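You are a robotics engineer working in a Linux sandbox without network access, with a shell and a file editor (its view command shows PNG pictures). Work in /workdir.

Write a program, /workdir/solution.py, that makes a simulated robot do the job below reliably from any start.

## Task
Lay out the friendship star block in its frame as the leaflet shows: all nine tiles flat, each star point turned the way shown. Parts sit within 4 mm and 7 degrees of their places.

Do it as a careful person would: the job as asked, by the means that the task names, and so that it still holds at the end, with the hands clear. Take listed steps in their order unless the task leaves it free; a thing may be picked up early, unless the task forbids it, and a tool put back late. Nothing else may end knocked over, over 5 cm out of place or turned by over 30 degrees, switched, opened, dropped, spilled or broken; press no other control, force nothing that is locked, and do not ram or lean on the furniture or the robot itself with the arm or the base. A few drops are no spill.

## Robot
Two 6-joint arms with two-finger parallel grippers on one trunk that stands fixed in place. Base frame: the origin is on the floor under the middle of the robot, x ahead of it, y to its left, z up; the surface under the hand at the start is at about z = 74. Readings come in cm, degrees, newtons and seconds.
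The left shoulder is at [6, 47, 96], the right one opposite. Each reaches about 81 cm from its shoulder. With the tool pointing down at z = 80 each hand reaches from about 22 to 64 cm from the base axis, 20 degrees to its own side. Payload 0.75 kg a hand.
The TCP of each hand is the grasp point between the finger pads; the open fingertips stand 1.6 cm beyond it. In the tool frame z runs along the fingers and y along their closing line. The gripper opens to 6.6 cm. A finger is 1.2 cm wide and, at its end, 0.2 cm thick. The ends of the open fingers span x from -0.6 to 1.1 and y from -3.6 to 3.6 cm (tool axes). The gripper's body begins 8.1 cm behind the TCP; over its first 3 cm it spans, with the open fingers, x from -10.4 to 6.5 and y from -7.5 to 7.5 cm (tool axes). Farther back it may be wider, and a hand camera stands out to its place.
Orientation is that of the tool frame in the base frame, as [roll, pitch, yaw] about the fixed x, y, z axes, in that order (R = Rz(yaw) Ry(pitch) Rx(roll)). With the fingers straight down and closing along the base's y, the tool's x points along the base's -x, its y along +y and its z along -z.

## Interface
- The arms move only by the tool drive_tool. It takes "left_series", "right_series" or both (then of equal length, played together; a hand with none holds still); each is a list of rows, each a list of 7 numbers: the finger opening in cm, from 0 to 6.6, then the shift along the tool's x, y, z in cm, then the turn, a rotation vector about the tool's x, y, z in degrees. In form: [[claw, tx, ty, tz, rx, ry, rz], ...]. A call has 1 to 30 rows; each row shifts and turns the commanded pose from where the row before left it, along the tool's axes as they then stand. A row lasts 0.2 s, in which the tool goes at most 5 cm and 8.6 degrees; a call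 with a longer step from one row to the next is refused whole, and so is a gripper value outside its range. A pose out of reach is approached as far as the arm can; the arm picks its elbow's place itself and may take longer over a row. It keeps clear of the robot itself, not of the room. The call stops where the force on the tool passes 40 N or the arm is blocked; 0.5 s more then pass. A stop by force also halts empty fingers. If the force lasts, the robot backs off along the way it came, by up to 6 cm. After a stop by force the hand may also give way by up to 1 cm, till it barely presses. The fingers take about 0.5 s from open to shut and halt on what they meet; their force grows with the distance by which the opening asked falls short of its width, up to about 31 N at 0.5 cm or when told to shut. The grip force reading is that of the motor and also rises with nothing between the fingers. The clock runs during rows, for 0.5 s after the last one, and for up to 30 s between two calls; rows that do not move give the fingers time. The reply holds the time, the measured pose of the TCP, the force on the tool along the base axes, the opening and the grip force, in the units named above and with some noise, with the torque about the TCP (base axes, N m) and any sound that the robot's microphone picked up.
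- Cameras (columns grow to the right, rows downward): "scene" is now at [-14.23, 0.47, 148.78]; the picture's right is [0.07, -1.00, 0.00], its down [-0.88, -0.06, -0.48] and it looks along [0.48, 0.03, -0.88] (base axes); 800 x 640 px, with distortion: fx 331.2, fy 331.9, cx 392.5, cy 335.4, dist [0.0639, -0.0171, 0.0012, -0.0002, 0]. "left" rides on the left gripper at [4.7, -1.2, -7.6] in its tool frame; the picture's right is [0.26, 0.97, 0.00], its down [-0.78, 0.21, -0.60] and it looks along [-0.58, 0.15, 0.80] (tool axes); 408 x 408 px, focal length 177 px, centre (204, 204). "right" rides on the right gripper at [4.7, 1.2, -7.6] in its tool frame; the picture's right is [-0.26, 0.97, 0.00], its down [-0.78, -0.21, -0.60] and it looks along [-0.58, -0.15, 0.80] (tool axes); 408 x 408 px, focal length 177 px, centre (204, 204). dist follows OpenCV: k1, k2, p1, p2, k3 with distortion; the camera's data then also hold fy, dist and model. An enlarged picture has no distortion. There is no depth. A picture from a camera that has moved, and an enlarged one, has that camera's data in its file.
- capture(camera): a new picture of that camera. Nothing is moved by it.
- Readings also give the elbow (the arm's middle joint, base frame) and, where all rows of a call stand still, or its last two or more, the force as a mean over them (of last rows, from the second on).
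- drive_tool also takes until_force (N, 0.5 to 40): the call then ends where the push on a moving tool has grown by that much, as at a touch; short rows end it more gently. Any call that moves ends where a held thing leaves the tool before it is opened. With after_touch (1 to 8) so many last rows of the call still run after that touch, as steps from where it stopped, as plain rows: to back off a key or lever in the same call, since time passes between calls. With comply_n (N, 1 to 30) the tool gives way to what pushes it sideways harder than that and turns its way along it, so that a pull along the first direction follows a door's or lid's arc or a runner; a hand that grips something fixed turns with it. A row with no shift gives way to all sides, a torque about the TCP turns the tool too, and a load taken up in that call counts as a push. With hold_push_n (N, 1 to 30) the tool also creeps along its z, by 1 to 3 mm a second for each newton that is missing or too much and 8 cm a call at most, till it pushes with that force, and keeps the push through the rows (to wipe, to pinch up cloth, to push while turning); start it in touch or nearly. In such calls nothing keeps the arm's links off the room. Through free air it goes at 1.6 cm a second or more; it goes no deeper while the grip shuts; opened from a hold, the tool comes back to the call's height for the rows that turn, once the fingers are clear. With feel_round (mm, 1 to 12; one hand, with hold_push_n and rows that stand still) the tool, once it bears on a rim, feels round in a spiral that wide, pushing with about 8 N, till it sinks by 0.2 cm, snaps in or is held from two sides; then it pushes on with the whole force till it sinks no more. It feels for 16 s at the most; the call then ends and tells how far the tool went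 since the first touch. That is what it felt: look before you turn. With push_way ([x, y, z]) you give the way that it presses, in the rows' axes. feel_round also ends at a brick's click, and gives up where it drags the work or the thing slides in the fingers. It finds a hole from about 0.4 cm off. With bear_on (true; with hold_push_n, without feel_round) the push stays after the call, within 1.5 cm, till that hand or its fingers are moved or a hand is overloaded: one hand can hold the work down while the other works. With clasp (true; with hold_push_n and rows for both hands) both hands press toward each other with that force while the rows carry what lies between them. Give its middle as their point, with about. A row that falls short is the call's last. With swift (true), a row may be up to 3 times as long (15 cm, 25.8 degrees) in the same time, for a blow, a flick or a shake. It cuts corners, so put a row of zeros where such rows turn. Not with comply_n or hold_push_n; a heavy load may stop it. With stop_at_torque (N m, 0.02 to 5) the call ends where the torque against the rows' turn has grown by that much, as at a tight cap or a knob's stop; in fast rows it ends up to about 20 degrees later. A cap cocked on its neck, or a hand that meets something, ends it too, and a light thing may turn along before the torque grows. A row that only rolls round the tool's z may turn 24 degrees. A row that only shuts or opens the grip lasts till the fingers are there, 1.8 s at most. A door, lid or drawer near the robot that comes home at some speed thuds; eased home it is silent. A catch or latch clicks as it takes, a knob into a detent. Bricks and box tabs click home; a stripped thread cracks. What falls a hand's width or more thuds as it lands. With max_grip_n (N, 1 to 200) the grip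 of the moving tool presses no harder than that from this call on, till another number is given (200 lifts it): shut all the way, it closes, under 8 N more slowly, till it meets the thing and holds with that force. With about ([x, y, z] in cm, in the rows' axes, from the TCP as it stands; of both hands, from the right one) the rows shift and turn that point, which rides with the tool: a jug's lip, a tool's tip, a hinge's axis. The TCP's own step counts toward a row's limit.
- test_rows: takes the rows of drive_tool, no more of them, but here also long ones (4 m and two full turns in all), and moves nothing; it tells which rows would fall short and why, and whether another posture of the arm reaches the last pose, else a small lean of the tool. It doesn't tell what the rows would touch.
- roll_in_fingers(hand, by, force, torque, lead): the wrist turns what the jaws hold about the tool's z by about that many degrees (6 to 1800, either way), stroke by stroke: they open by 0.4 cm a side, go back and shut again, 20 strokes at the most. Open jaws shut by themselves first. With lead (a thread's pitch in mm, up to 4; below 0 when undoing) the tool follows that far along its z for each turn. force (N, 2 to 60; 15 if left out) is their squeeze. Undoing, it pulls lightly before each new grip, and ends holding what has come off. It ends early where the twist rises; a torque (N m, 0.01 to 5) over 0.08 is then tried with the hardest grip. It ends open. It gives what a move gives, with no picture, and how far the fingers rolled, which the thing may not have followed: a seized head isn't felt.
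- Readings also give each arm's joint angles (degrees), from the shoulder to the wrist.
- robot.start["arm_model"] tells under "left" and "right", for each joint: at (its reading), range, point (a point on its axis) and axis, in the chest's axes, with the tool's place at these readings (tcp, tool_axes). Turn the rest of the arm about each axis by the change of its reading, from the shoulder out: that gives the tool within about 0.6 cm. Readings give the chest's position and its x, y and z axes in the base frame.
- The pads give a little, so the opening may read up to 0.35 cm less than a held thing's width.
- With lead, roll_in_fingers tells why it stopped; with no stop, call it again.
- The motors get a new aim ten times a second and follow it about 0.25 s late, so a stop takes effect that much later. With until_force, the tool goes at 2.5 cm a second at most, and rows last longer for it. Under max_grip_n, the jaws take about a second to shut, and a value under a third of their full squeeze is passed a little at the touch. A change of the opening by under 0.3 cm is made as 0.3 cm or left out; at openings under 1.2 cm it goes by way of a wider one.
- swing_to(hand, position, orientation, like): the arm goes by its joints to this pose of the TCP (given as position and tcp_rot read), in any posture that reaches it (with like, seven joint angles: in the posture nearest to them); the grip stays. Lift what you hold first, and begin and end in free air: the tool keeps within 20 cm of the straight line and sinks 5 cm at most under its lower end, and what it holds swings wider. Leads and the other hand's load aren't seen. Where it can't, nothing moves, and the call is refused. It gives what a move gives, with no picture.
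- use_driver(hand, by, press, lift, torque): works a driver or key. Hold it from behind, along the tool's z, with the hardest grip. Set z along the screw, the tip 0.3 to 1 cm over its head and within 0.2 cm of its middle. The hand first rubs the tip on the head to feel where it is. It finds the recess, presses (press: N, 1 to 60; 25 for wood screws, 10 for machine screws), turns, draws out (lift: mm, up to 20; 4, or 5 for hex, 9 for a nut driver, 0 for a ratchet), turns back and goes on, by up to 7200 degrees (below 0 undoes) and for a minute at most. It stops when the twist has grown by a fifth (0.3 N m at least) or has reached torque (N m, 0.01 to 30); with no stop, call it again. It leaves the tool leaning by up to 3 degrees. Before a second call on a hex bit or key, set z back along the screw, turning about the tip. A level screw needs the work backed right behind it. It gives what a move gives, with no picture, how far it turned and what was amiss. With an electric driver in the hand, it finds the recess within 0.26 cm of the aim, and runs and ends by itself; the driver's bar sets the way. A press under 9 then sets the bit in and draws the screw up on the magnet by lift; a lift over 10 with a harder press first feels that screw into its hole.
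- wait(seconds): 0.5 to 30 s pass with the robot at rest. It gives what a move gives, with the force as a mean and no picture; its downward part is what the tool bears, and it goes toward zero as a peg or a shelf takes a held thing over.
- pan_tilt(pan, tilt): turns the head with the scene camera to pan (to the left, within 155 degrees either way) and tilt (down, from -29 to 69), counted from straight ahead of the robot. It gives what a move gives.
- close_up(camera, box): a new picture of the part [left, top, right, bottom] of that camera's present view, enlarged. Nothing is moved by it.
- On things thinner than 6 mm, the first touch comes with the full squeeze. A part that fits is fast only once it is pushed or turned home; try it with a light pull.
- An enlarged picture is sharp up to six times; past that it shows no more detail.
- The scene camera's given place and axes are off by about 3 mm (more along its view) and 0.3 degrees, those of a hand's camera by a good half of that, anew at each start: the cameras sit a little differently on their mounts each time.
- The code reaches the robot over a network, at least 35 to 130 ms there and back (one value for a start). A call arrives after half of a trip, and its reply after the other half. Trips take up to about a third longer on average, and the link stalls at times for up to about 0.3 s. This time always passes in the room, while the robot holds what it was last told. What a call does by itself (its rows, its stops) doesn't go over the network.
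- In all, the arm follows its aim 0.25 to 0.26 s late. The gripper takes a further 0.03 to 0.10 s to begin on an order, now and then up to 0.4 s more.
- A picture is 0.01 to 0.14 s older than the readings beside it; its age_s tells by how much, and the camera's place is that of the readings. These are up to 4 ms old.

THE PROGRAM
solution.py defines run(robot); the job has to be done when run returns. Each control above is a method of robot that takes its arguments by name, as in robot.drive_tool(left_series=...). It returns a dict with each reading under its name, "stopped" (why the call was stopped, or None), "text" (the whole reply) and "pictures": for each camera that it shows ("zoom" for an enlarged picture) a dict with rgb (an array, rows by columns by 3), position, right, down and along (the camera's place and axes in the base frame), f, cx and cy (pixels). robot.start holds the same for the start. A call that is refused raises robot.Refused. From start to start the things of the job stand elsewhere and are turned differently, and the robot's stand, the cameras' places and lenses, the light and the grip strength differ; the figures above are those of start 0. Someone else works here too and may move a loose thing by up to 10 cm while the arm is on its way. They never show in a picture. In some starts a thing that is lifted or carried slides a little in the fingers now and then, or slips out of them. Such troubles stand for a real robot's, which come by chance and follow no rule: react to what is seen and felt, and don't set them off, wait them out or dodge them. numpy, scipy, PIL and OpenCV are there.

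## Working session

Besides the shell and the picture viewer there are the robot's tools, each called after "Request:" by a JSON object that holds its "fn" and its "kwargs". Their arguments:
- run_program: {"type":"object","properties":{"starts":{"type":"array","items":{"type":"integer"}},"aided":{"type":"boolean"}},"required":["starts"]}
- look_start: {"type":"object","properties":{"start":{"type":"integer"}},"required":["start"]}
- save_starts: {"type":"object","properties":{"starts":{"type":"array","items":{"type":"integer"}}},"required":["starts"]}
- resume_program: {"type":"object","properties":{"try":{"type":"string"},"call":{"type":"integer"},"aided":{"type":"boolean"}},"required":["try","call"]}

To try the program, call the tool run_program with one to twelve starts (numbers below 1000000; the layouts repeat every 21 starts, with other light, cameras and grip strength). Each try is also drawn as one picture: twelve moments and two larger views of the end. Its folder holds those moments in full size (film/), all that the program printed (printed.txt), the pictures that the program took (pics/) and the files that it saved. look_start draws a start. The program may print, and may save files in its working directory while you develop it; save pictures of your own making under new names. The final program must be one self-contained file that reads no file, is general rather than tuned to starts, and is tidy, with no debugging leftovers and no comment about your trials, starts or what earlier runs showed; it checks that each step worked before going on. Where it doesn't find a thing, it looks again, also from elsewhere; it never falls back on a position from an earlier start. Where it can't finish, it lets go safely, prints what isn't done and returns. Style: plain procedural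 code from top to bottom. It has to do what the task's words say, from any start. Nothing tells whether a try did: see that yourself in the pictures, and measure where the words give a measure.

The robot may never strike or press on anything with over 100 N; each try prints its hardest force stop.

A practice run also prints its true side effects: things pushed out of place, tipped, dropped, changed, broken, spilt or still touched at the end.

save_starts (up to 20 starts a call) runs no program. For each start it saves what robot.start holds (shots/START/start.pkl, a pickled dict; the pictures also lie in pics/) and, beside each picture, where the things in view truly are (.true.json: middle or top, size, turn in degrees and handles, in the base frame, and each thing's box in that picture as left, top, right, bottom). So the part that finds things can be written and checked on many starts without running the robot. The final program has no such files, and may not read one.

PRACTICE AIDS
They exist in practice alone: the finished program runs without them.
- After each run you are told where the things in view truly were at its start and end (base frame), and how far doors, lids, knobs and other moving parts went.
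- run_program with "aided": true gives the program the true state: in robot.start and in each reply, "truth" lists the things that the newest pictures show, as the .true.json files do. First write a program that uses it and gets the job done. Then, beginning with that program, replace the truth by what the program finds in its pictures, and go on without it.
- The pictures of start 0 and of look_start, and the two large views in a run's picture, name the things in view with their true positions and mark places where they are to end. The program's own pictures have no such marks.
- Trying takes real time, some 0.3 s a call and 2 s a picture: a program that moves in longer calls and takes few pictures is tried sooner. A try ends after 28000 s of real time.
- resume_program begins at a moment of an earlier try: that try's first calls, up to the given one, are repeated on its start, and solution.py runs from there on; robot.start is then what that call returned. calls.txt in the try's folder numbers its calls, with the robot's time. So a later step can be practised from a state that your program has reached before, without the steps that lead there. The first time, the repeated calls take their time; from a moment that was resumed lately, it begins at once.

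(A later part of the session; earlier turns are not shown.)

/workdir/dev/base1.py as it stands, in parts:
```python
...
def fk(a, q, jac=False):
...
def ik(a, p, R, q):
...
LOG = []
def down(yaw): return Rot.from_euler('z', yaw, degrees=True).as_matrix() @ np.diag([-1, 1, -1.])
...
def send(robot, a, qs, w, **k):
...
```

Request:
{"fn": "run_program", "kwargs": {"starts": [1,3], "aided": true}}

```text
start 1: the program ran to its end; ended at 370 s after 149 calls; force stops 0; side effects: none; picture: runs/007_start1/film.png
truly, at the start (base frame, cm): block frame middle [45.8, -5.2, 74.8], turned 78.0 degrees; corner tile middle [65.2, 10.9, 74.8], turned -113.0 degrees; star point tile middle [46.1, -28.6, 74.8], turned 47.0 degrees; corner tile middle [41.3, -37.5, 74.8], turned 74.0 degrees; star point tile middle [70.5, 23.9, 74.8], turned -18.0 degrees; centre tile middle [62.6, -14.3, 74.8], turned 88.0 degrees; star point tile middle [58.0, -29.3, 74.8], turned -106.0 degrees; corner tile middle [60.3, -37.0, 74.8], turned -99.0 degrees; star point tile middle [61.3, 23.1, 74.8], turned 89.0 degrees; corner tile middle [39.3, 28.0, 74.8], turned 97.0 degrees
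truly, at the end (base frame, cm): block frame middle [45.8, -5.2, 74.8], turned 78.0 degrees; corner tile middle [65.2, 10.9, 74.8], turned -113.0 degrees; star point tile middle [46.1, -28.6, 74.8], turned 47.0 degrees; corner tile middle [41.3, -37.5, 74.8], turned 74.0 degrees; star point tile middle [70.5, 23.9, 74.8], turned -18.0 degrees; centre tile middle [62.6, -14.3, 74.8], turned 88.0 degrees; star point tile middle [58.0, -29.3, 74.8], turned -106.0 degrees; corner tile middle [60.3, -37.0, 74.8], turned -99.0 degrees; star point tile middle [61.3, 23.1, 74.8], turned 89.0 degrees; corner tile middle [39.3, 28.0, 74.8], turned 97.0 degrees; star block leaflet middle [81.4, -8.7, 87.3], turned -86.0 degrees
descend 2 4 mean [-0.12 -0.17 -0.41] std [0.13 0.12 0.06] lag [ 0.07 -0.49  0.04 -0.07 -0.3   0.01] std [0.2  0.08 0.14 0.01 0.13 0.21]
descend 0.7 3 mean [-0.09 -0.19 -0.46] std [0.11 0.09 0.06] lag [ 0.12 -0.52 -0.01 -0.06 -0.17  0.09] std [0.15 0.09 0.11 0.01 0.07 0.15]
descend 0.3 3 mean [-0.12 -0.2  -0.49] std [0.1  0.12 0.05] lag [ 0.12 -0.52 -0.08 -0.12 -0.12  0.07] std [0.17 0.06 0.08 0.05 0.06 0.16]
descend 0.3 1.2 mean [-0.02 -0.16 -0.52] std [0.1  0.13 0.04] lag [ 0.18 -0.72  0.23 -0.15 -0.24  0.15] std [0.18 0.12 0.16 0.   0.07 0.2 ]
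descend 1.2 1.2 mean [ 0.08 -0.2  -0.59] std [0.1  0.08 0.06] lag [ 0.3  -0.9   0.41 -0.16 -0.27  0.22] std [0.13 0.14 0.15 0.01 0.06 0.16]
d1 mean [-0.29 -0.23 -1.4 ] std [0.04 0.06 0.05] lag [-0.01 -1.66  0.06 -0.05  0.07 -0.08] std [0.07 0.09 0.1  0.03 0.07 0.14]
d1b mean [-0.31 -0.26 -1.49] std [0.04 0.05 0.06] lag [-0.02 -1.77  0.1   0.01 -0.   -0.14] std [0.05 0.08 0.1  0.07 0.24 0.07]
d2 mean [-0.19 -0.11 -1.39] std [0.05 0.06 0.08] lag [-0.06 -1.84  0.42  0.02  0.   -0.09] std [0.04 0.08 0.12 0.06 0.07 0.08]
d2b mean [-0.33 -0.12 -1.55] std [0.05 0.05 0.08] lag [-0.11 -2.    0.42 -0.1  -0.17 -0.24] std [0.04 0.13 0.18 0.07 0.09 0.11]
d3 mean [-0.22 -0.11 -1.5 ] std [0.05 0.05 0.02] lag [-0.05 -2.08  0.64 -0.06 -0.26 -0.16] std [0.06 0.06 0.08 0.07 0.15 0.07]

start 3: the program ran to its end; ended at 367 s after 149 calls; force stops 0; side effects: none; picture: runs/007_start3/film.png
truly, at the start (base frame, cm): block frame middle [47.8, -4.5, 74.8], turned -89.0 degrees; corner tile middle [49.0, 14.6, 74.8], turned 80.0 degrees; star point tile middle [37.3, -25.0, 74.8], turned -168.0 degrees; corner tile middle [34.3, -36.0, 74.8], turned -66.0 degrees; star point tile middle [55.5, 23.1, 74.8], turned -4.0 degrees; centre tile middle [28.7, 25.3, 74.8], turned 99.0 degrees; star point tile middle [52.9, -34.0, 74.8], turned -1.0 degrees; corner tile middle [60.7, -28.0, 74.8], turned 48.0 degrees; star point tile middle [39.4, 21.6, 74.8], turned 0.0 degrees; corner tile middle [65.1, 27.9, 74.8], turned -19.0 degrees
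truly, at the end (base frame, cm): block frame middle [47.8, -4.5, 74.8], turned -89.0 degrees; corner tile middle [49.0, 14.6, 74.8], turned 80.0 degrees; star point tile middle [37.3, -25.0, 74.8], turned -168.0 degrees; corner tile middle [34.3, -36.0, 74.8], turned -66.0 degrees; star point tile middle [55.5, 23.1, 74.8], turned -4.0 degrees; centre tile middle [28.7, 25.3, 74.8], turned 99.0 degrees; star point tile middle [52.9, -34.0, 74.8], turned -1.0 degrees; corner tile middle [60.7, -28.0, 74.8], turned 48.0 degrees; star point tile middle [39.4, 21.6, 74.8], turned 0.0 degrees; corner tile middle [65.1, 27.9, 74.8], turned -19.0 degrees; star block leaflet middle [82.9, -3.5, 87.3], turned -90.0 degrees
descend 2 4 mean [-0.14 -0.09 -0.37] std [0.13 0.16 0.06] lag [-0.1  -0.39 -0.06  0.19 -0.1  -0.19] std [0.22 0.09 0.11 0.05 0.07 0.16]
descend 0.7 3 mean [-0.09 -0.17 -0.41] std [0.09 0.08 0.06] lag [ 0.02 -0.4  -0.14  0.16  0.01 -0.1 ] std [0.13 0.09 0.12 0.04 0.09 0.12]
descend 0.3 3 mean [-0.11 -0.11 -0.42] std [0.11 0.12 0.02] lag [-0.04 -0.43 -0.1   0.17  0.02 -0.15] std [0.18 0.05 0.12 0.05 0.09 0.14]
descend 0.3 1.2 mean [-0.06 -0.13 -0.5 ] std [0.09 0.15 0.06] lag [ 0.02 -0.64  0.11  0.14 -0.12 -0.13] std [0.19 0.11 0.12 0.03 0.05 0.15]
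descend 1.2 1.2 mean [ 0.05 -0.17 -0.63] std [0.11 0.12 0.06] lag [ 0.14 -0.88  0.3   0.13 -0.08 -0.08] std [0.18 0.12 0.11 0.01 0.09 0.14]
d1 mean [-0.29 -0.24 -1.39] std [0.05 0.07 0.05] lag [-0.02 -1.63  0.03  0.    0.06 -0.02] std [0.07 0.12 0.16 0.09 0.14 0.11]
d1b mean [-0.33 -0.26 -1.48] std [0.05 0.04 0.04] lag [-0.05 -1.69 -0.03  0.06  0.12 -0.07] std [0.04 0.04 0.09 0.07 0.11 0.08]
d2 mean [-0.27 -0.24 -1.44] std [0.08 0.11 0.13] lag [-0.02 -1.74  0.12  0.06  0.02  0.01] std [0.06 0.13 0.18 0.06 0.13 0.07]
d2b mean [-0.38 -0.23 -1.6 ] std [0.06 0.08 0.07] lag [-0.06 -1.88  0.09 -0.1   0.02 -0.16] std [0.1  0.11 0.09 0.07 0.07 0.14]
d3 mean [-0.34 -0.19 -1.52] std [0.08 0.06 0.07] lag [-0.09 -1.88  0.23 -0.04 -0.09 -0.22] std [0.08 0.09 0.15 0.11 0.13 0.14]
```

```bash
cd /workdir; cp dev/base1.py solution.py; cat >> solution.py <<'EOF'
    def line(p, R, step):
        p0, R0 = fk(a, a['c']); rv = Rot.from_matrix(R @ R0.T).as_rotvec()
        n = int(np.ceil(max(np.linalg.norm(p-p0)/step, np.linalg.norm(rv)/.12, 1))); q = a['c']; out = []
        for i in range(1, n+1):
            q = ik(a, p0+(p-p0)*i/n, Rot.from_rotvec(rv*i/n).as_matrix()@R0, q); out.append(q)
        return out
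    def go(tag, p, yaw, w, step=3, pic=True, **k):
        r = send(robot, a, line(np.array(p, float), down(yaw), step), w, **k); h = 'right'
        print(tag, r['time_s'], r[h+'_position'], r[h+'_tcp_rot'], 'F', r[h+'_ft_force'], 'w', r[h+'_grip_width'], r[h+'_grip_force'], r['stopped'])
        if pic: LOG.append(('pic', tag, r, robot.capture(camera='right')))
    def zoom(tag, box): LOG.append(('zoom', tag, a['r'], robot.close_up(camera='right', box=box)))
    LOG.append(('start', robot.start))
    T = robot.start['truth']
    f = [t for t in T if 'frame' in t['name']][0]
    c = np.array(f['centre']); fy = (f['yaw']+45) % 90-45
    Rf = Rot.from_euler('z', fy, degrees=True).as_matrix()
    g = c+Rf @ [-4, -9.2, 0]+[0.1, -.4, 0]
    go('over', g+[0, 0, 6], fy, 6.6)
    zoom('corner', [100, 20, 260, 180])
    go('low', g+[0, 0, 1.9], fy, 6.6, 1)
    go('grip', g+[0, 0, 1.9], fy, 0)
    go('drag', g+[-9, 0, 2.7], fy, 0, .6)
    go('open', g+[-9, 0, 2.7], fy, 6, pic=False)
    go('up', g+[-9, 0, 10], fy, 6)
    c = c+[-9, 0, 0]
    tiles = [t for t in T if 'tile' in t['name'] and np.hypot(t['centre'][0]-6, t['centre'][1]+47) < 57]
    for k, t in enumerate(tiles[:3]):
        p = np.array(t['centre'])+[0.1, -.4, 0]; y = (t['yaw']+45) % 90-45
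        go('t_high', p+[0, 0, 10], y, 6.6)
        go('t_over', p+[0, 0, 6], y, 6.6)
        zoom('tile', [100, 40, 300, 240])
        go('t_low', p+[0, 0, 2.1], y, 6.6, 1)
        go('t_grip', p+[0, 0, 2.1], y, 0)
        go('t_lift', p+[0, 0, 8], y, 0)
        zoom('held', [110, 70, 310, 270])
        s = c+Rf@[4.6, -4.6+k*5.6, 0]+[0.1, -.4, 0]
        go('t_carry', s+[0, 0, 7], fy, 0)
        go('t_down', s+[0, 0, 3.3], fy, 0, 1)
        go('t_open', s+[0, 0, 3.3], fy, 5.7)
        go('t_up', s+[0, 0, 10], fy, 6.6)
    go('away', [30, -45, 95], 0, 6.6, 4, False)
    robot.pan_tilt(pan=0, tilt=52)
    p = robot.capture(camera='scene'); LOG.append(('scene', p))
    sc = p['pictures']['scene']; d = c-sc['position']; u = sc['cx']+sc['f']*(d@sc['right'])/(d@sc['along']); v = sc['cy']+sc['f']*(d@sc['down'])/(d@sc['along'])
    LOG.append(('scenezoom', robot.close_up(camera='scene', box=[int(u-76), int(v-61), int(u+76), int(v+61)])))
    pickle.dump(LOG, open('log.pkl', 'wb'))
EOF
```

```text
(no output)
```

Request:
{"fn": "run_program", "kwargs": {"starts": [1,3], "aided": true}}

```text
start 1: the program ran to its end; ended at 65 s after 78 calls; force stops 0; side effects: none; picture: runs/008_start1/film.png
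truly, at the start (base frame, cm): block frame middle [45.8, -5.2, 74.8], turned 78.0 degrees; corner tile middle [65.2, 10.9, 74.8], turned -113.0 degrees; star point tile middle [46.1, -28.6, 74.8], turned 47.0 degrees; corner tile middle [41.3, -37.5, 74.8], turned 74.0 degrees; star point tile middle [70.5, 23.9, 74.8], turned -18.0 degrees; centre tile middle [62.6, -14.3, 74.8], turned 88.0 degrees; star point tile middle [58.0, -29.3, 74.8], turned -106.0 degrees; corner tile middle [60.3, -37.0, 74.8], turned -99.0 degrees; star point tile middle [61.3, 23.1, 74.8], turned 89.0 degrees; corner tile middle [39.3, 28.0, 74.8], turned 97.0 degrees
truly, at the end (base frame, cm): block frame middle [38.5, -7.1, 74.8], turned 72.0 degrees; corner tile middle [65.2, 10.9, 74.8], turned -113.0 degrees; star point tile middle [39.7, -12.1, 75.6], turned 77.0 degrees; corner tile middle [40.8, -6.6, 75.6], turned 76.0 degrees; star point tile middle [70.5, 23.9, 74.8], turned -18.0 degrees; centre tile middle [62.6, -14.3, 74.8], turned 88.0 degrees; star point tile middle [42.5, -0.3, 76.3], turned -103.0 degrees; corner tile middle [60.3, -37.0, 74.8], turned -99.0 degrees; star point tile middle [61.3, 23.1, 74.8], turned 89.0 degrees; corner tile middle [39.3, 28.0, 74.8], turned 97.0 degrees
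2.4, 0.6] w 6.59 0.2 None
t_over 17.3 [46.02, -29.02, 80.57] [-179.4, -0.2, 137.3] F [0.1, 0.0, 2.2] w 6.59 0.0 None
t_low 19.0 [45.99, -29.05, 76.61] [-179.4, -0.2, 137.2] F [0.8, -0.1, 0.9] w 6.59 0.1 None
t_grip 20.7 [45.99, -29.05, 76.58] [-179.4, -0.2, 137.1] F [1.4, 0.5, 7.0] w 4.99 29.9 None
t_lift 21.9 [45.25, -29.32, 81.09] [-177.9, -1.0, 137.1] F [-0.1, -1.1, -4.4] w 4.99 29.6 None
t_carry 24.2 [40.14, -11.7, 80.94] [-179.0, -0.8, 167.4] F [-6.3, -5.1, 1.5] w 4.99 29.5 None
t_down 25.8 [40.45, -11.49, 77.69] [-179.5, -0.4, 167.4] F [0.6, -0.7, 1.8] w 4.95 28.5 None
t_open 27.0 [40.4, -11.47, 77.61] [-179.5, -0.4, 167.4] F [-0.3, -0.4, 2.8] w 5.66 0.0 None
t_up 28.3 [39.9, -11.92, 82.76] [-177.8, -1.4, 167.5] F [0.9, 0.2, -3.4] w 6.55 0.0 None
t_high 30.9 [41.11, -37.84, 83.9] [-179.1, -1.1, 163.5] F [4.4, 1.9, -2.4] w 6.55 0.0 None
t_over 32.1 [41.22, -37.86, 80.7] [-179.7, -0.2, 163.6] F [1.2, 1.0, 1.8] w 6.55 0.1 None
t_low 33.8 [41.28, -37.86, 76.76] [-179.7, -0.2, 163.6] F [1.5, 0.8, 1.7] w 6.55 0.1 None
t_grip 35.4 [41.26, -37.88, 76.73] [-179.8, -0.3, 164.2] F [1.2, 0.4, 5.9] w 4.99 29.6 None
t_lift 36.6 [40.55, -38.06, 81.61] [-179.0, -1.7, 164.3] F [-0.1, -1.2, -2.5] w 4.99 29.7 None
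t_carry 39.7 [41.22, -6.3, 80.83] [-178.7, -0.7, 168.1] F [-5.6, -6.5, 0.7] w 4.95 28.6 None
t_down 41.2 [41.51, -5.99, 77.56] [-179.2, -0.4, 168.0] F [-0.3, -0.2, 1.4] w 4.95 28.2 None
t_open 42.7 [41.52, -5.92, 77.46] [-179.4, -0.3, 168.0] F [1.2, 1.6, 1.7] w 5.66 0.1 None
t_up 44.1 [41.05, -6.41, 82.34] [-177.4, -1.4, 168.0] F [0.8, 0.2, -4.4] w 6.55 0.1 None
t_high 47.0 [57.55, -29.86, 83.81] [-179.1, -1.3, 163.6] F [-2.9, -1.9, 0.1] w 6.55 0.0 None
t_over 48.1 [57.77, -29.74, 80.29] [-179.7, -0.7, 163.8] F [1.2, 1.1, 2.4] w 6.55 0.2 None
t_low 49.8 [57.75, -29.79, 76.36] [-179.7, -0.7, 163.8] F [0.4, -0.1, 2.3] w 6.55 0.0 None
t_grip 51.5 [57.72, -29.83, 76.28] [-179.5, -0.8, 163.8] F [2.8, 0.6, 7.1] w 4.99 29.6 None
t_lift 52.7 [57.12, -29.99, 80.36] [-178.5, -2.4, 163.8] F [0.2, 0.2, -2.5] w 4.99 30.3 None
t_carry 56.0 [42.4, -0.68, 80.67] [-178.8, -0.6, 168.4] F [-8.4, -10.7, 1.1] w 4.99 30.3 None
t_down 57.6 [42.62, -0.46, 77.67] [-179.3, -0.3, 168.2] F [0.0, 0.2, 6.3] w 4.99 30.1 None
t_open 58.8 [42.56, -0.58, 77.23] [-178.8, -0.5, 168.2] F [-4.6, -6.1, 1.8] w 5.69 0.0 None
t_up 60.1 [42.24, -0.89, 82.0] [-176.9, -1.4, 168.2] F [0.8, 1.2, -2.8] w 6.59 0.1 None
away 63.4 [29.96, -44.89, 94.81] [-180.0, -0.7, 179.6] F [4.6, 0.6, 0.7] w 6.59 0.2 None

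start 3: the program ran to its end; ended at 64 s after 78 calls; force stops 0; side effects: none; picture: runs/008_start3/film.png
truly, at the start (base frame, cm): block frame middle [47.8, -4.5, 74.8], turned -89.0 degrees; corner tile middle [49.0, 14.6, 74.8], turned 80.0 degrees; star point tile middle [37.3, -25.0, 74.8], turned -168.0 degrees; corner tile middle [34.3, -36.0, 74.8], turned -66.0 degrees; star point tile middle [55.5, 23.1, 74.8], turned -4.0 degrees; centre tile middle [28.7, 25.3, 74.8], turned 99.0 degrees; star point tile middle [52.9, -34.0, 74.8], turned -1.0 degrees; corner tile middle [60.7, -28.0, 74.8], turned 48.0 degrees; star point tile middle [39.4, 21.6, 74.8], turned 0.0 degrees; corner tile middle [65.1, 27.9, 74.8], turned -19.0 degrees
truly, at the end (base frame, cm): block frame middle [40.7, -5.6, 74.8], turned -90.0 degrees; corner tile middle [49.0, 14.6, 74.8], turned 80.0 degrees; star point tile middle [43.3, -10.1, 75.6], turned -176.0 degrees; corner tile middle [43.7, -5.1, 76.4], turned -81.0 degrees; star point tile middle [55.5, 23.1, 74.8], turned -4.0 degrees; centre tile middle [28.7, 25.3, 74.8], turned 99.0 degrees; star point tile middle [42.0, 1.3, 76.1], turned 2.0 degrees; corner tile middle [60.7, -28.0, 74.8], turned 48.0 degrees; star point tile middle [39.4, 21.6, 74.8], turned 0.0 degrees; corner tile middle [65.1, 27.9, 74.8], turned -19.0 degrees
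w 6.6 0.1 None
t_over 16.8 [37.25, -25.31, 80.67] [-179.8, -0.4, -168.3] F [0.4, 1.7, 2.4] w 6.6 0.0 None
t_low 18.4 [37.23, -25.32, 76.72] [-179.8, -0.4, -168.2] F [0.9, 1.4, 2.2] w 6.6 0.0 None
t_grip 20.1 [37.24, -25.34, 76.66] [-179.8, -0.3, -168.1] F [0.2, 1.0, 4.9] w 4.97 32.7 None
t_lift 21.2 [36.56, -25.81, 81.44] [-179.1, -2.1, -167.9] F [-1.2, -0.1, -2.7] w 4.97 33.5 None
t_carry 23.2 [43.15, -10.06, 80.86] [-179.0, -1.0, -178.6] F [-6.9, -6.3, 0.8] w 4.97 32.9 None
t_down 24.7 [43.49, -9.73, 77.55] [-179.4, -0.5, -178.8] F [0.0, 0.6, 2.1] w 4.97 33.2 None
t_open 25.8 [43.44, -9.82, 77.38] [-179.1, -0.8, -178.8] F [-1.8, -2.2, 1.4] w 5.68 0.0 None
t_up 27.1 [43.04, -10.16, 82.38] [-177.9, -2.1, -178.8] F [0.3, -0.5, -2.9] w 6.58 0.1 None
t_high 29.8 [34.24, -36.39, 84.21] [179.9, -1.4, -155.9] F [5.4, 2.0, -1.5] w 6.58 0.1 None
t_over 31.0 [34.38, -36.34, 80.86] [-180.0, -0.5, -155.8] F [1.1, 0.7, 2.8] w 6.58 0.1 None
t_low 32.6 [34.33, -36.36, 76.86] [179.9, -0.5, -155.8] F [0.8, 1.2, 2.5] w 6.58 0.0 None
t_grip 34.2 [34.38, -36.41, 76.83] [179.9, -0.2, -156.2] F [0.8, 0.3, 4.9] w 4.97 33.3 None
t_lift 35.3 [33.65, -36.7, 81.83] [179.9, -1.7, -156.1] F [0.2, -1.1, -3.1] w 4.97 33.6 None
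t_carry 38.5 [43.26, -4.48, 80.59] [-178.6, -1.2, -179.0] F [-8.2, -9.1, 0.6] w 4.97 32.9 None
t_down 40.0 [43.52, -4.17, 77.6] [-179.4, -0.5, -179.1] F [1.5, 1.6, 4.3] w 4.97 33.2 None
t_open 42.0 [43.5, -4.16, 77.59] [-179.4, -0.6, -179.1] F [-1.4, -1.5, 0.8] w 5.68 0.1 None
t_up 43.4 [43.04, -4.68, 82.02] [-177.7, -2.1, -179.1] F [-1.1, -1.0, -4.3] w 6.58 0.0 None
t_high 46.3 [52.63, -34.45, 83.12] [-179.3, -1.8, 178.6] F [8.8, 2.6, -0.9] w 6.58 0.0 None
t_over 47.5 [52.99, -34.34, 80.45] [-179.8, -0.4, 178.6] F [1.0, 1.0, 2.2] w 6.58 0.0 None
t_low 49.1 [52.82, -34.39, 76.52] [-179.8, -0.4, 178.6] F [1.3, 0.9, 2.8] w 6.58 0.1 None
t_grip 50.7 [52.81, -34.41, 76.47] [-179.8, -0.4, 179.1] F [2.7, 0.8, 5.0] w 4.97 33.1 None
t_lift 51.8 [52.05, -34.56, 80.73] [-179.3, -2.6, 179.1] F [-0.7, 0.2, -2.5] w 4.97 32.9 None
t_carry 55.3 [42.08, -0.07, 80.39] [-178.9, -0.8, -178.9] F [-9.7, -11.6, 0.6] w 4.97 32.9 None
t_down 56.8 [42.29, 0.99, 78.73] [179.1, 0.5, -178.7] F [-0.3, 2.4, 10.5] w 4.97 33.2 None
t_open 57.9 [41.96, 0.47, 77.15] [-179.5, -0.5, -178.8] F [2.7, 5.5, 3.4] w 5.66 0.0 None
t_up 59.4 [42.1, 0.53, 83.51] [-179.0, -0.7, -178.8] F [-2.6, -1.9, 1.9] w 6.55 0.1 None
away 62.9 [30.03, -44.78, 94.61] [180.0, -0.9, 179.8] F [5.8, 0.9, 0.2] w 6.55 0.1 None
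```

```bash
cd /workdir; head -7 runs/008_start1/printed.txt; head -7 runs/008_start3/printed.txt; python3 - <<'EOF'
import cv2, pickle, numpy as np
L=pickle.load(open('/workdir/runs/008_start1/log.pkl','rb'))
P=[(x[1],list(x[3]['pictures'].values())[0]['rgb'][...,::-1]) for x in L if x[0] in('pic','zoom')]
idx=[1,3,7,8,10,11,12,13,14,22,25,26]
def lab(i):
    im=P[i][1].copy(); cv2.putText(im,P[i][0],(5,400),0,.6,(0,255,255),1); return im
cv2.imwrite('/workdir/tmp/a.png',np.vstack([np.hstack([lab(i) for i in idx[k:k+4]]) for k in (0,4,8)]))
z=[x[1]['pictures']['zoom']['rgb'][...,::-1] for x in L if x[0]=='scenezoom'][0]
L=pickle.load(open('/workdir/runs/008_start3/log.pkl','rb'))
cv2.imwrite('/workdir/tmp/b.png',np.hstack([z,[x[1]['pictures']['zoom']['rgb'][...,::-1] for x in L if x[0]=='scenezoom'][0]]))
EOF
```

```text
over 4.2 [39.99, -13.86, 80.47] [-179.3, -0.5, 168.4] F [0.0, 0.3, 2.0] w 6.59 0.0 None
low 6.0 [39.94, -13.96, 76.33] [-179.3, -0.4, 168.3] F [0.2, -0.1, 1.5] w 6.59 0.0 None
grip 7.4 [39.93, -13.93, 76.28] [-179.4, -0.3, 168.1] F [1.8, 1.5, 5.3] w 2.89 29.7 None
drag 11.4 [31.4, -14.71, 76.24] [-178.3, -0.6, 166.8] F [5.2, 2.5, -3.1] w 2.85 30.2 None
open 12.5 [30.87, -14.42, 76.28] [-178.2, -0.9, 167.3] F [2.5, 3.2, -3.9] w 6.01 0.1 None
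up 13.8 [30.67, -14.5, 83.19] [-177.7, -1.2, 167.4] F [-0.3, -0.4, -3.5] w 6.01 0.0 None
t_high 16.2 [45.58, -29.16, 84.11] [-178.8, -0.5, 137.4] F [-6.6, -2.4, 0.6] w 6.59 0.2 None
over 4.4 [43.89, -14.24, 80.39] [-179.6, -0.4, -179.4] F [1.2, 0.6, 2.5] w 6.6 0.1 None
low 6.2 [43.87, -14.26, 76.36] [-179.7, -0.4, -179.2] F [0.9, -0.2, 5.5] w 6.6 0.0 None
grip 7.5 [43.95, -14.27, 76.4] [-179.8, -0.2, -179.4] F [-2.5, -2.5, 4.2] w 2.83 32.7 None
drag 11.5 [36.08, -15.36, 76.41] [-179.0, -0.6, 178.8] F [7.3, 2.6, -0.2] w 2.83 32.8 None
open 13.0 [35.96, -15.36, 76.42] [-178.8, -0.8, 178.9] F [-0.7, -1.1, 0.7] w 6.03 0.1 None
up 14.2 [34.59, -15.0, 82.98] [-178.3, -1.7, -179.1] F [0.0, -1.0, -3.5] w 6.03 0.1 None
t_high 15.7 [37.01, -25.44, 83.76] [-179.4, -1.4, -168.4] F [4.9, 3.6, -2.1] w 6.6 0.1 None
```

View /workdir/tmp/a.png

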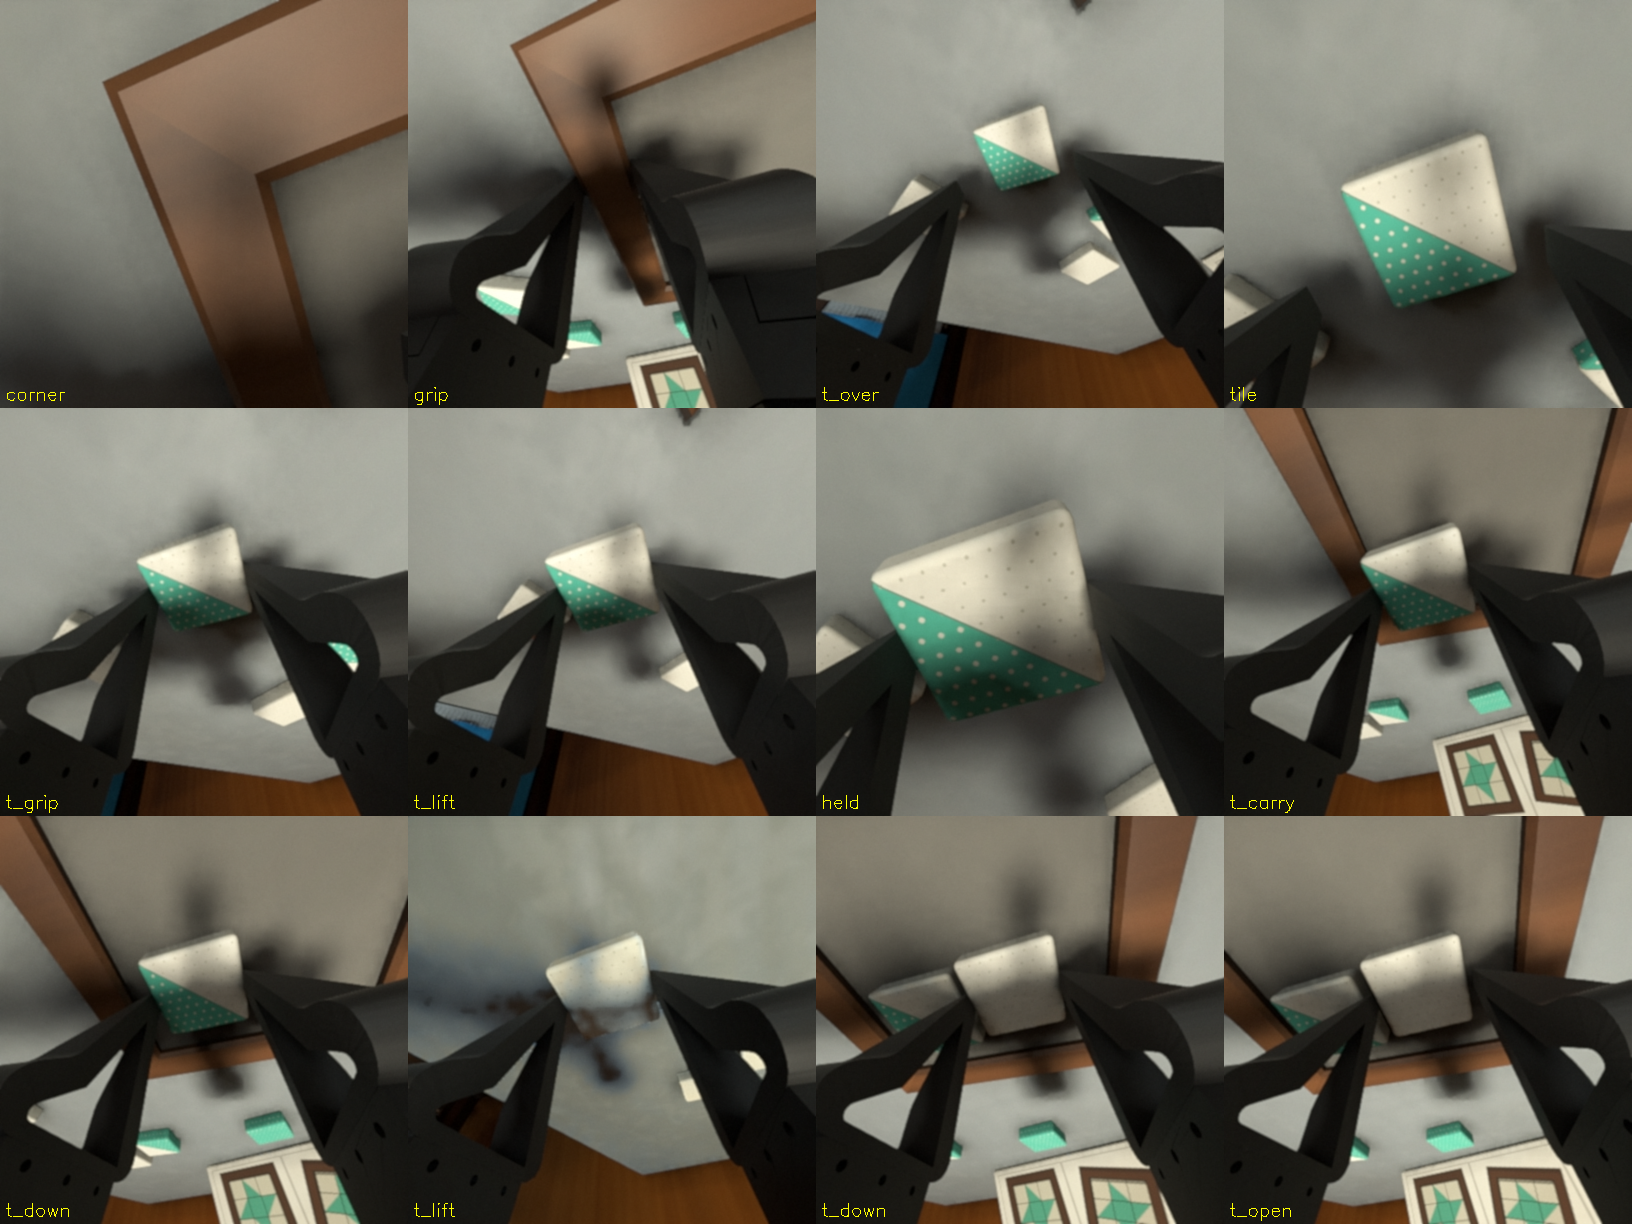

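View /workdir/tmp/b.png

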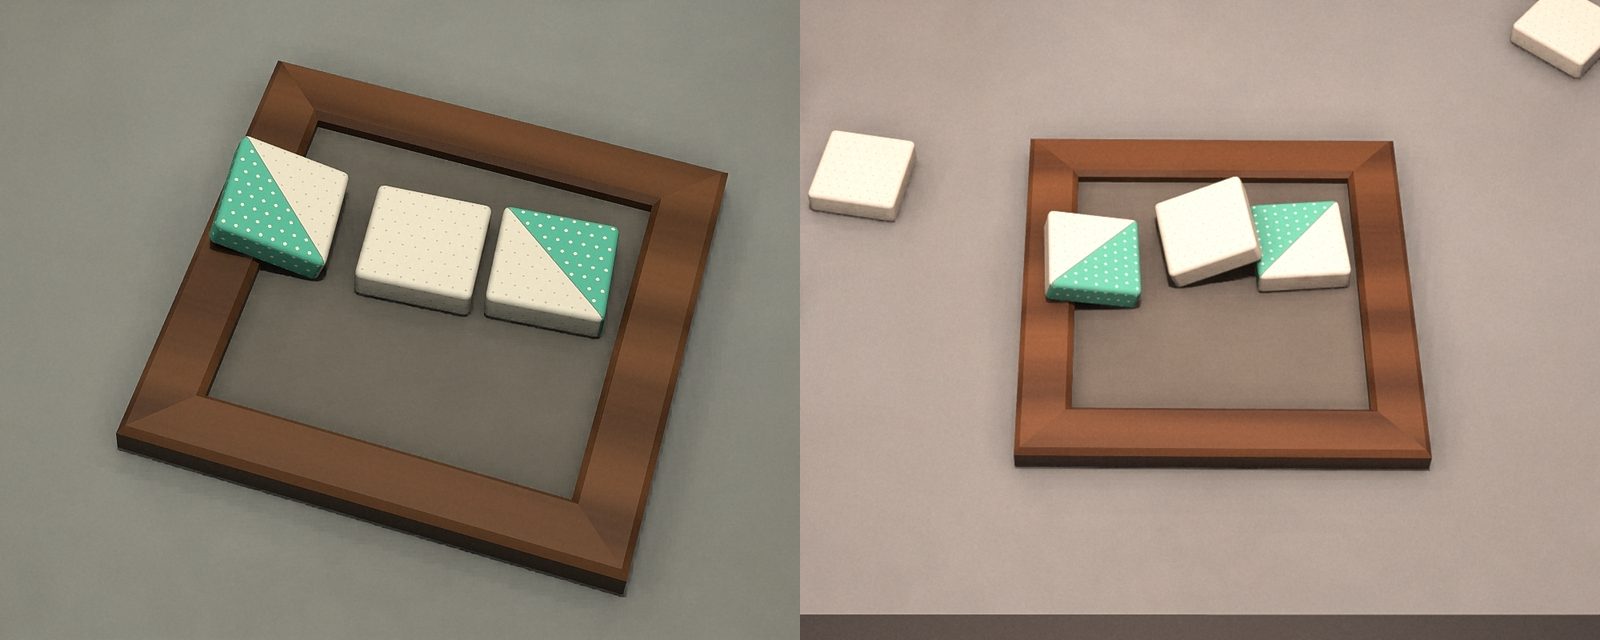

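View /workdir/runs/008_start1/film.png

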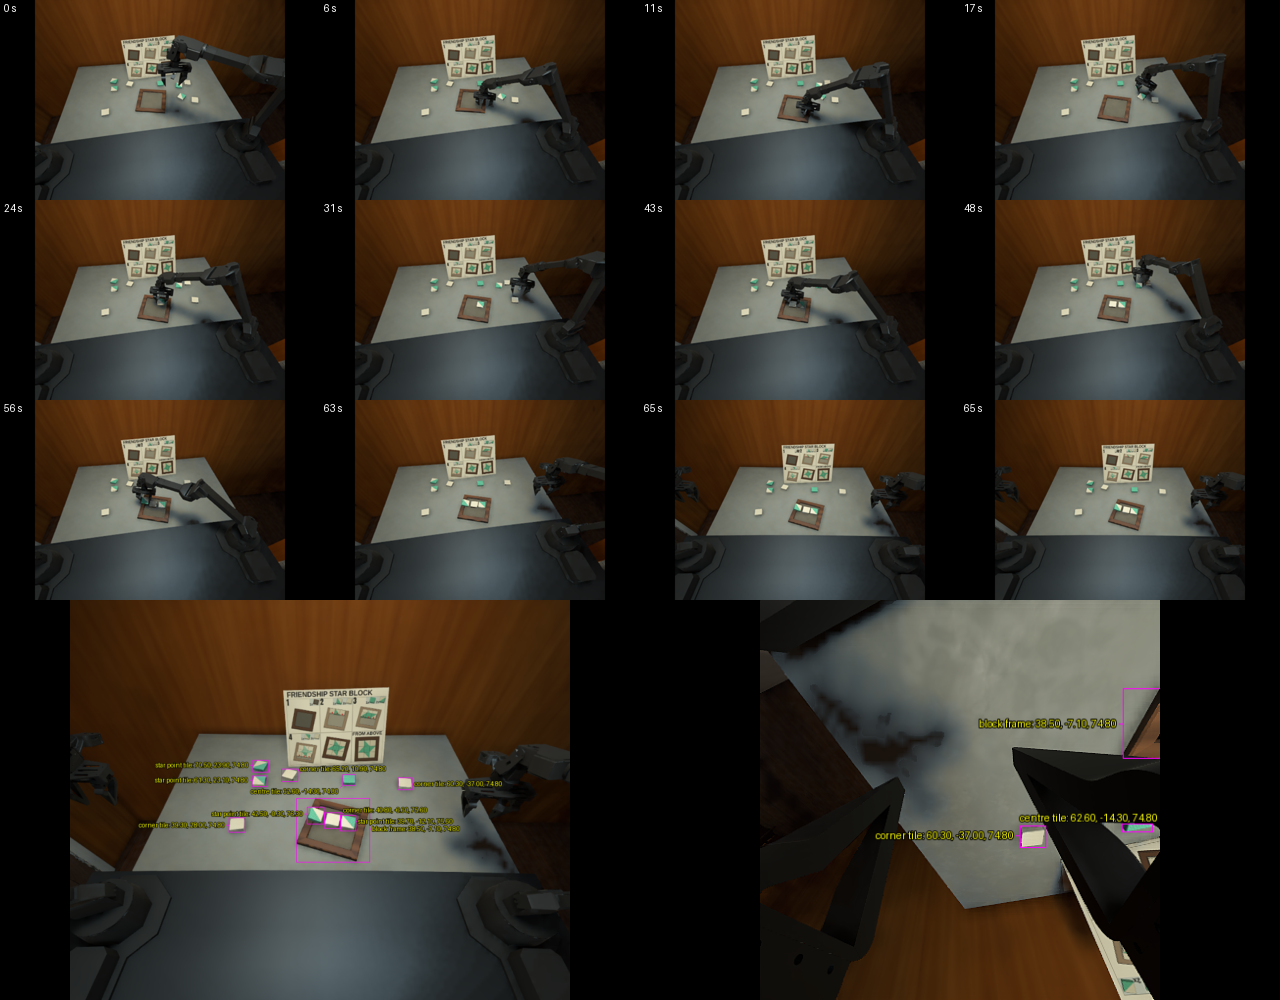

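```bash
cd /workdir; python3 - <<'EOF'
import cv2, pickle, numpy as np
from scipy.spatial.transform import Rotation as Rot
np.set_printoptions(precision=3,suppress=True,linewidth=170)
acc={'left':[],'right':[]}
for i in range(20):
    s=pickle.load(open(f'shots/{i}/start.pkl','rb'))
    for h in ('left','right'):
        p=s['pictures'][h]; R=Rot.from_euler('xyz',s[h+'_tcp_rot'],degrees=True).as_matrix()
        if i<5: print(i,h,R.T@(p['position']-s[h+'_position']),R.T@p['along'],R.T@p['right'],p['f'],p['cx'],p['rgb'].shape,s['pictures']['scene']['f'])
        acc[h].append(p['rgb'].astype(float))
o=[]
for h in acc:
    m=np.median(acc[h],0)[...,::-1]
    o.append(cv2.resize((255*(m[110:330,90:330]/255)**.6).astype(np.uint8),None,fx=3.3,fy=3.3,interpolation=cv2.INTER_CUBIC))
cv2.imwrite('tmp/a.png',np.hstack(o))
EOF
```

```text
0 left [ 4.678 -1.299 -7.562] [-0.578  0.153  0.801] [0.258 0.966 0.001] 177.2 204.0 (408, 408, 3) 331.2
0 right [ 4.814  1.162 -7.58 ] [-0.578 -0.151  0.802] [-0.255  0.967 -0.002] 177.2 204.0 (408, 408, 3) 331.2
1 left [ 4.667 -1.31  -7.562] [-0.578  0.152  0.802] [0.256 0.967 0.001] 177.2 204.0 (408, 408, 3) 403.0
1 right [ 4.792  1.217 -7.594] [-0.578 -0.153  0.802] [-0.255  0.967  0.001] 177.2 204.0 (408, 408, 3) 403.0
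2 left [ 4.774 -1.218 -7.556] [-0.577  0.153  0.803] [ 0.257  0.966 -0.   ] 177.2 204.0 (408, 408, 3) 388.9
2 right [ 4.675  1.333 -7.594] [-0.576 -0.152  0.803] [-0.256  0.967 -0.   ] 177.2 204.0 (408, 408, 3) 388.9
3 left [ 4.745 -1.323 -7.557] [-0.576  0.152  0.803] [0.256 0.967 0.   ] 177.2 204.0 (408, 408, 3) 318.5
3 right [ 4.835  1.277 -7.586] [-0.575 -0.153  0.803] [-0.256  0.967  0.001] 177.2 204.0 (408, 408, 3) 318.5
4 left [ 4.745 -1.336 -7.565] [-0.576  0.153  0.803] [ 0.256  0.967 -0.001] 177.2 204.0 (408, 408, 3) 313.2
4 right [ 4.834  1.338 -7.582] [-0.576 -0.153  0.803] [-0.256  0.967  0.   ] 177.2 204.0 (408, 408, 3) 313.2
```

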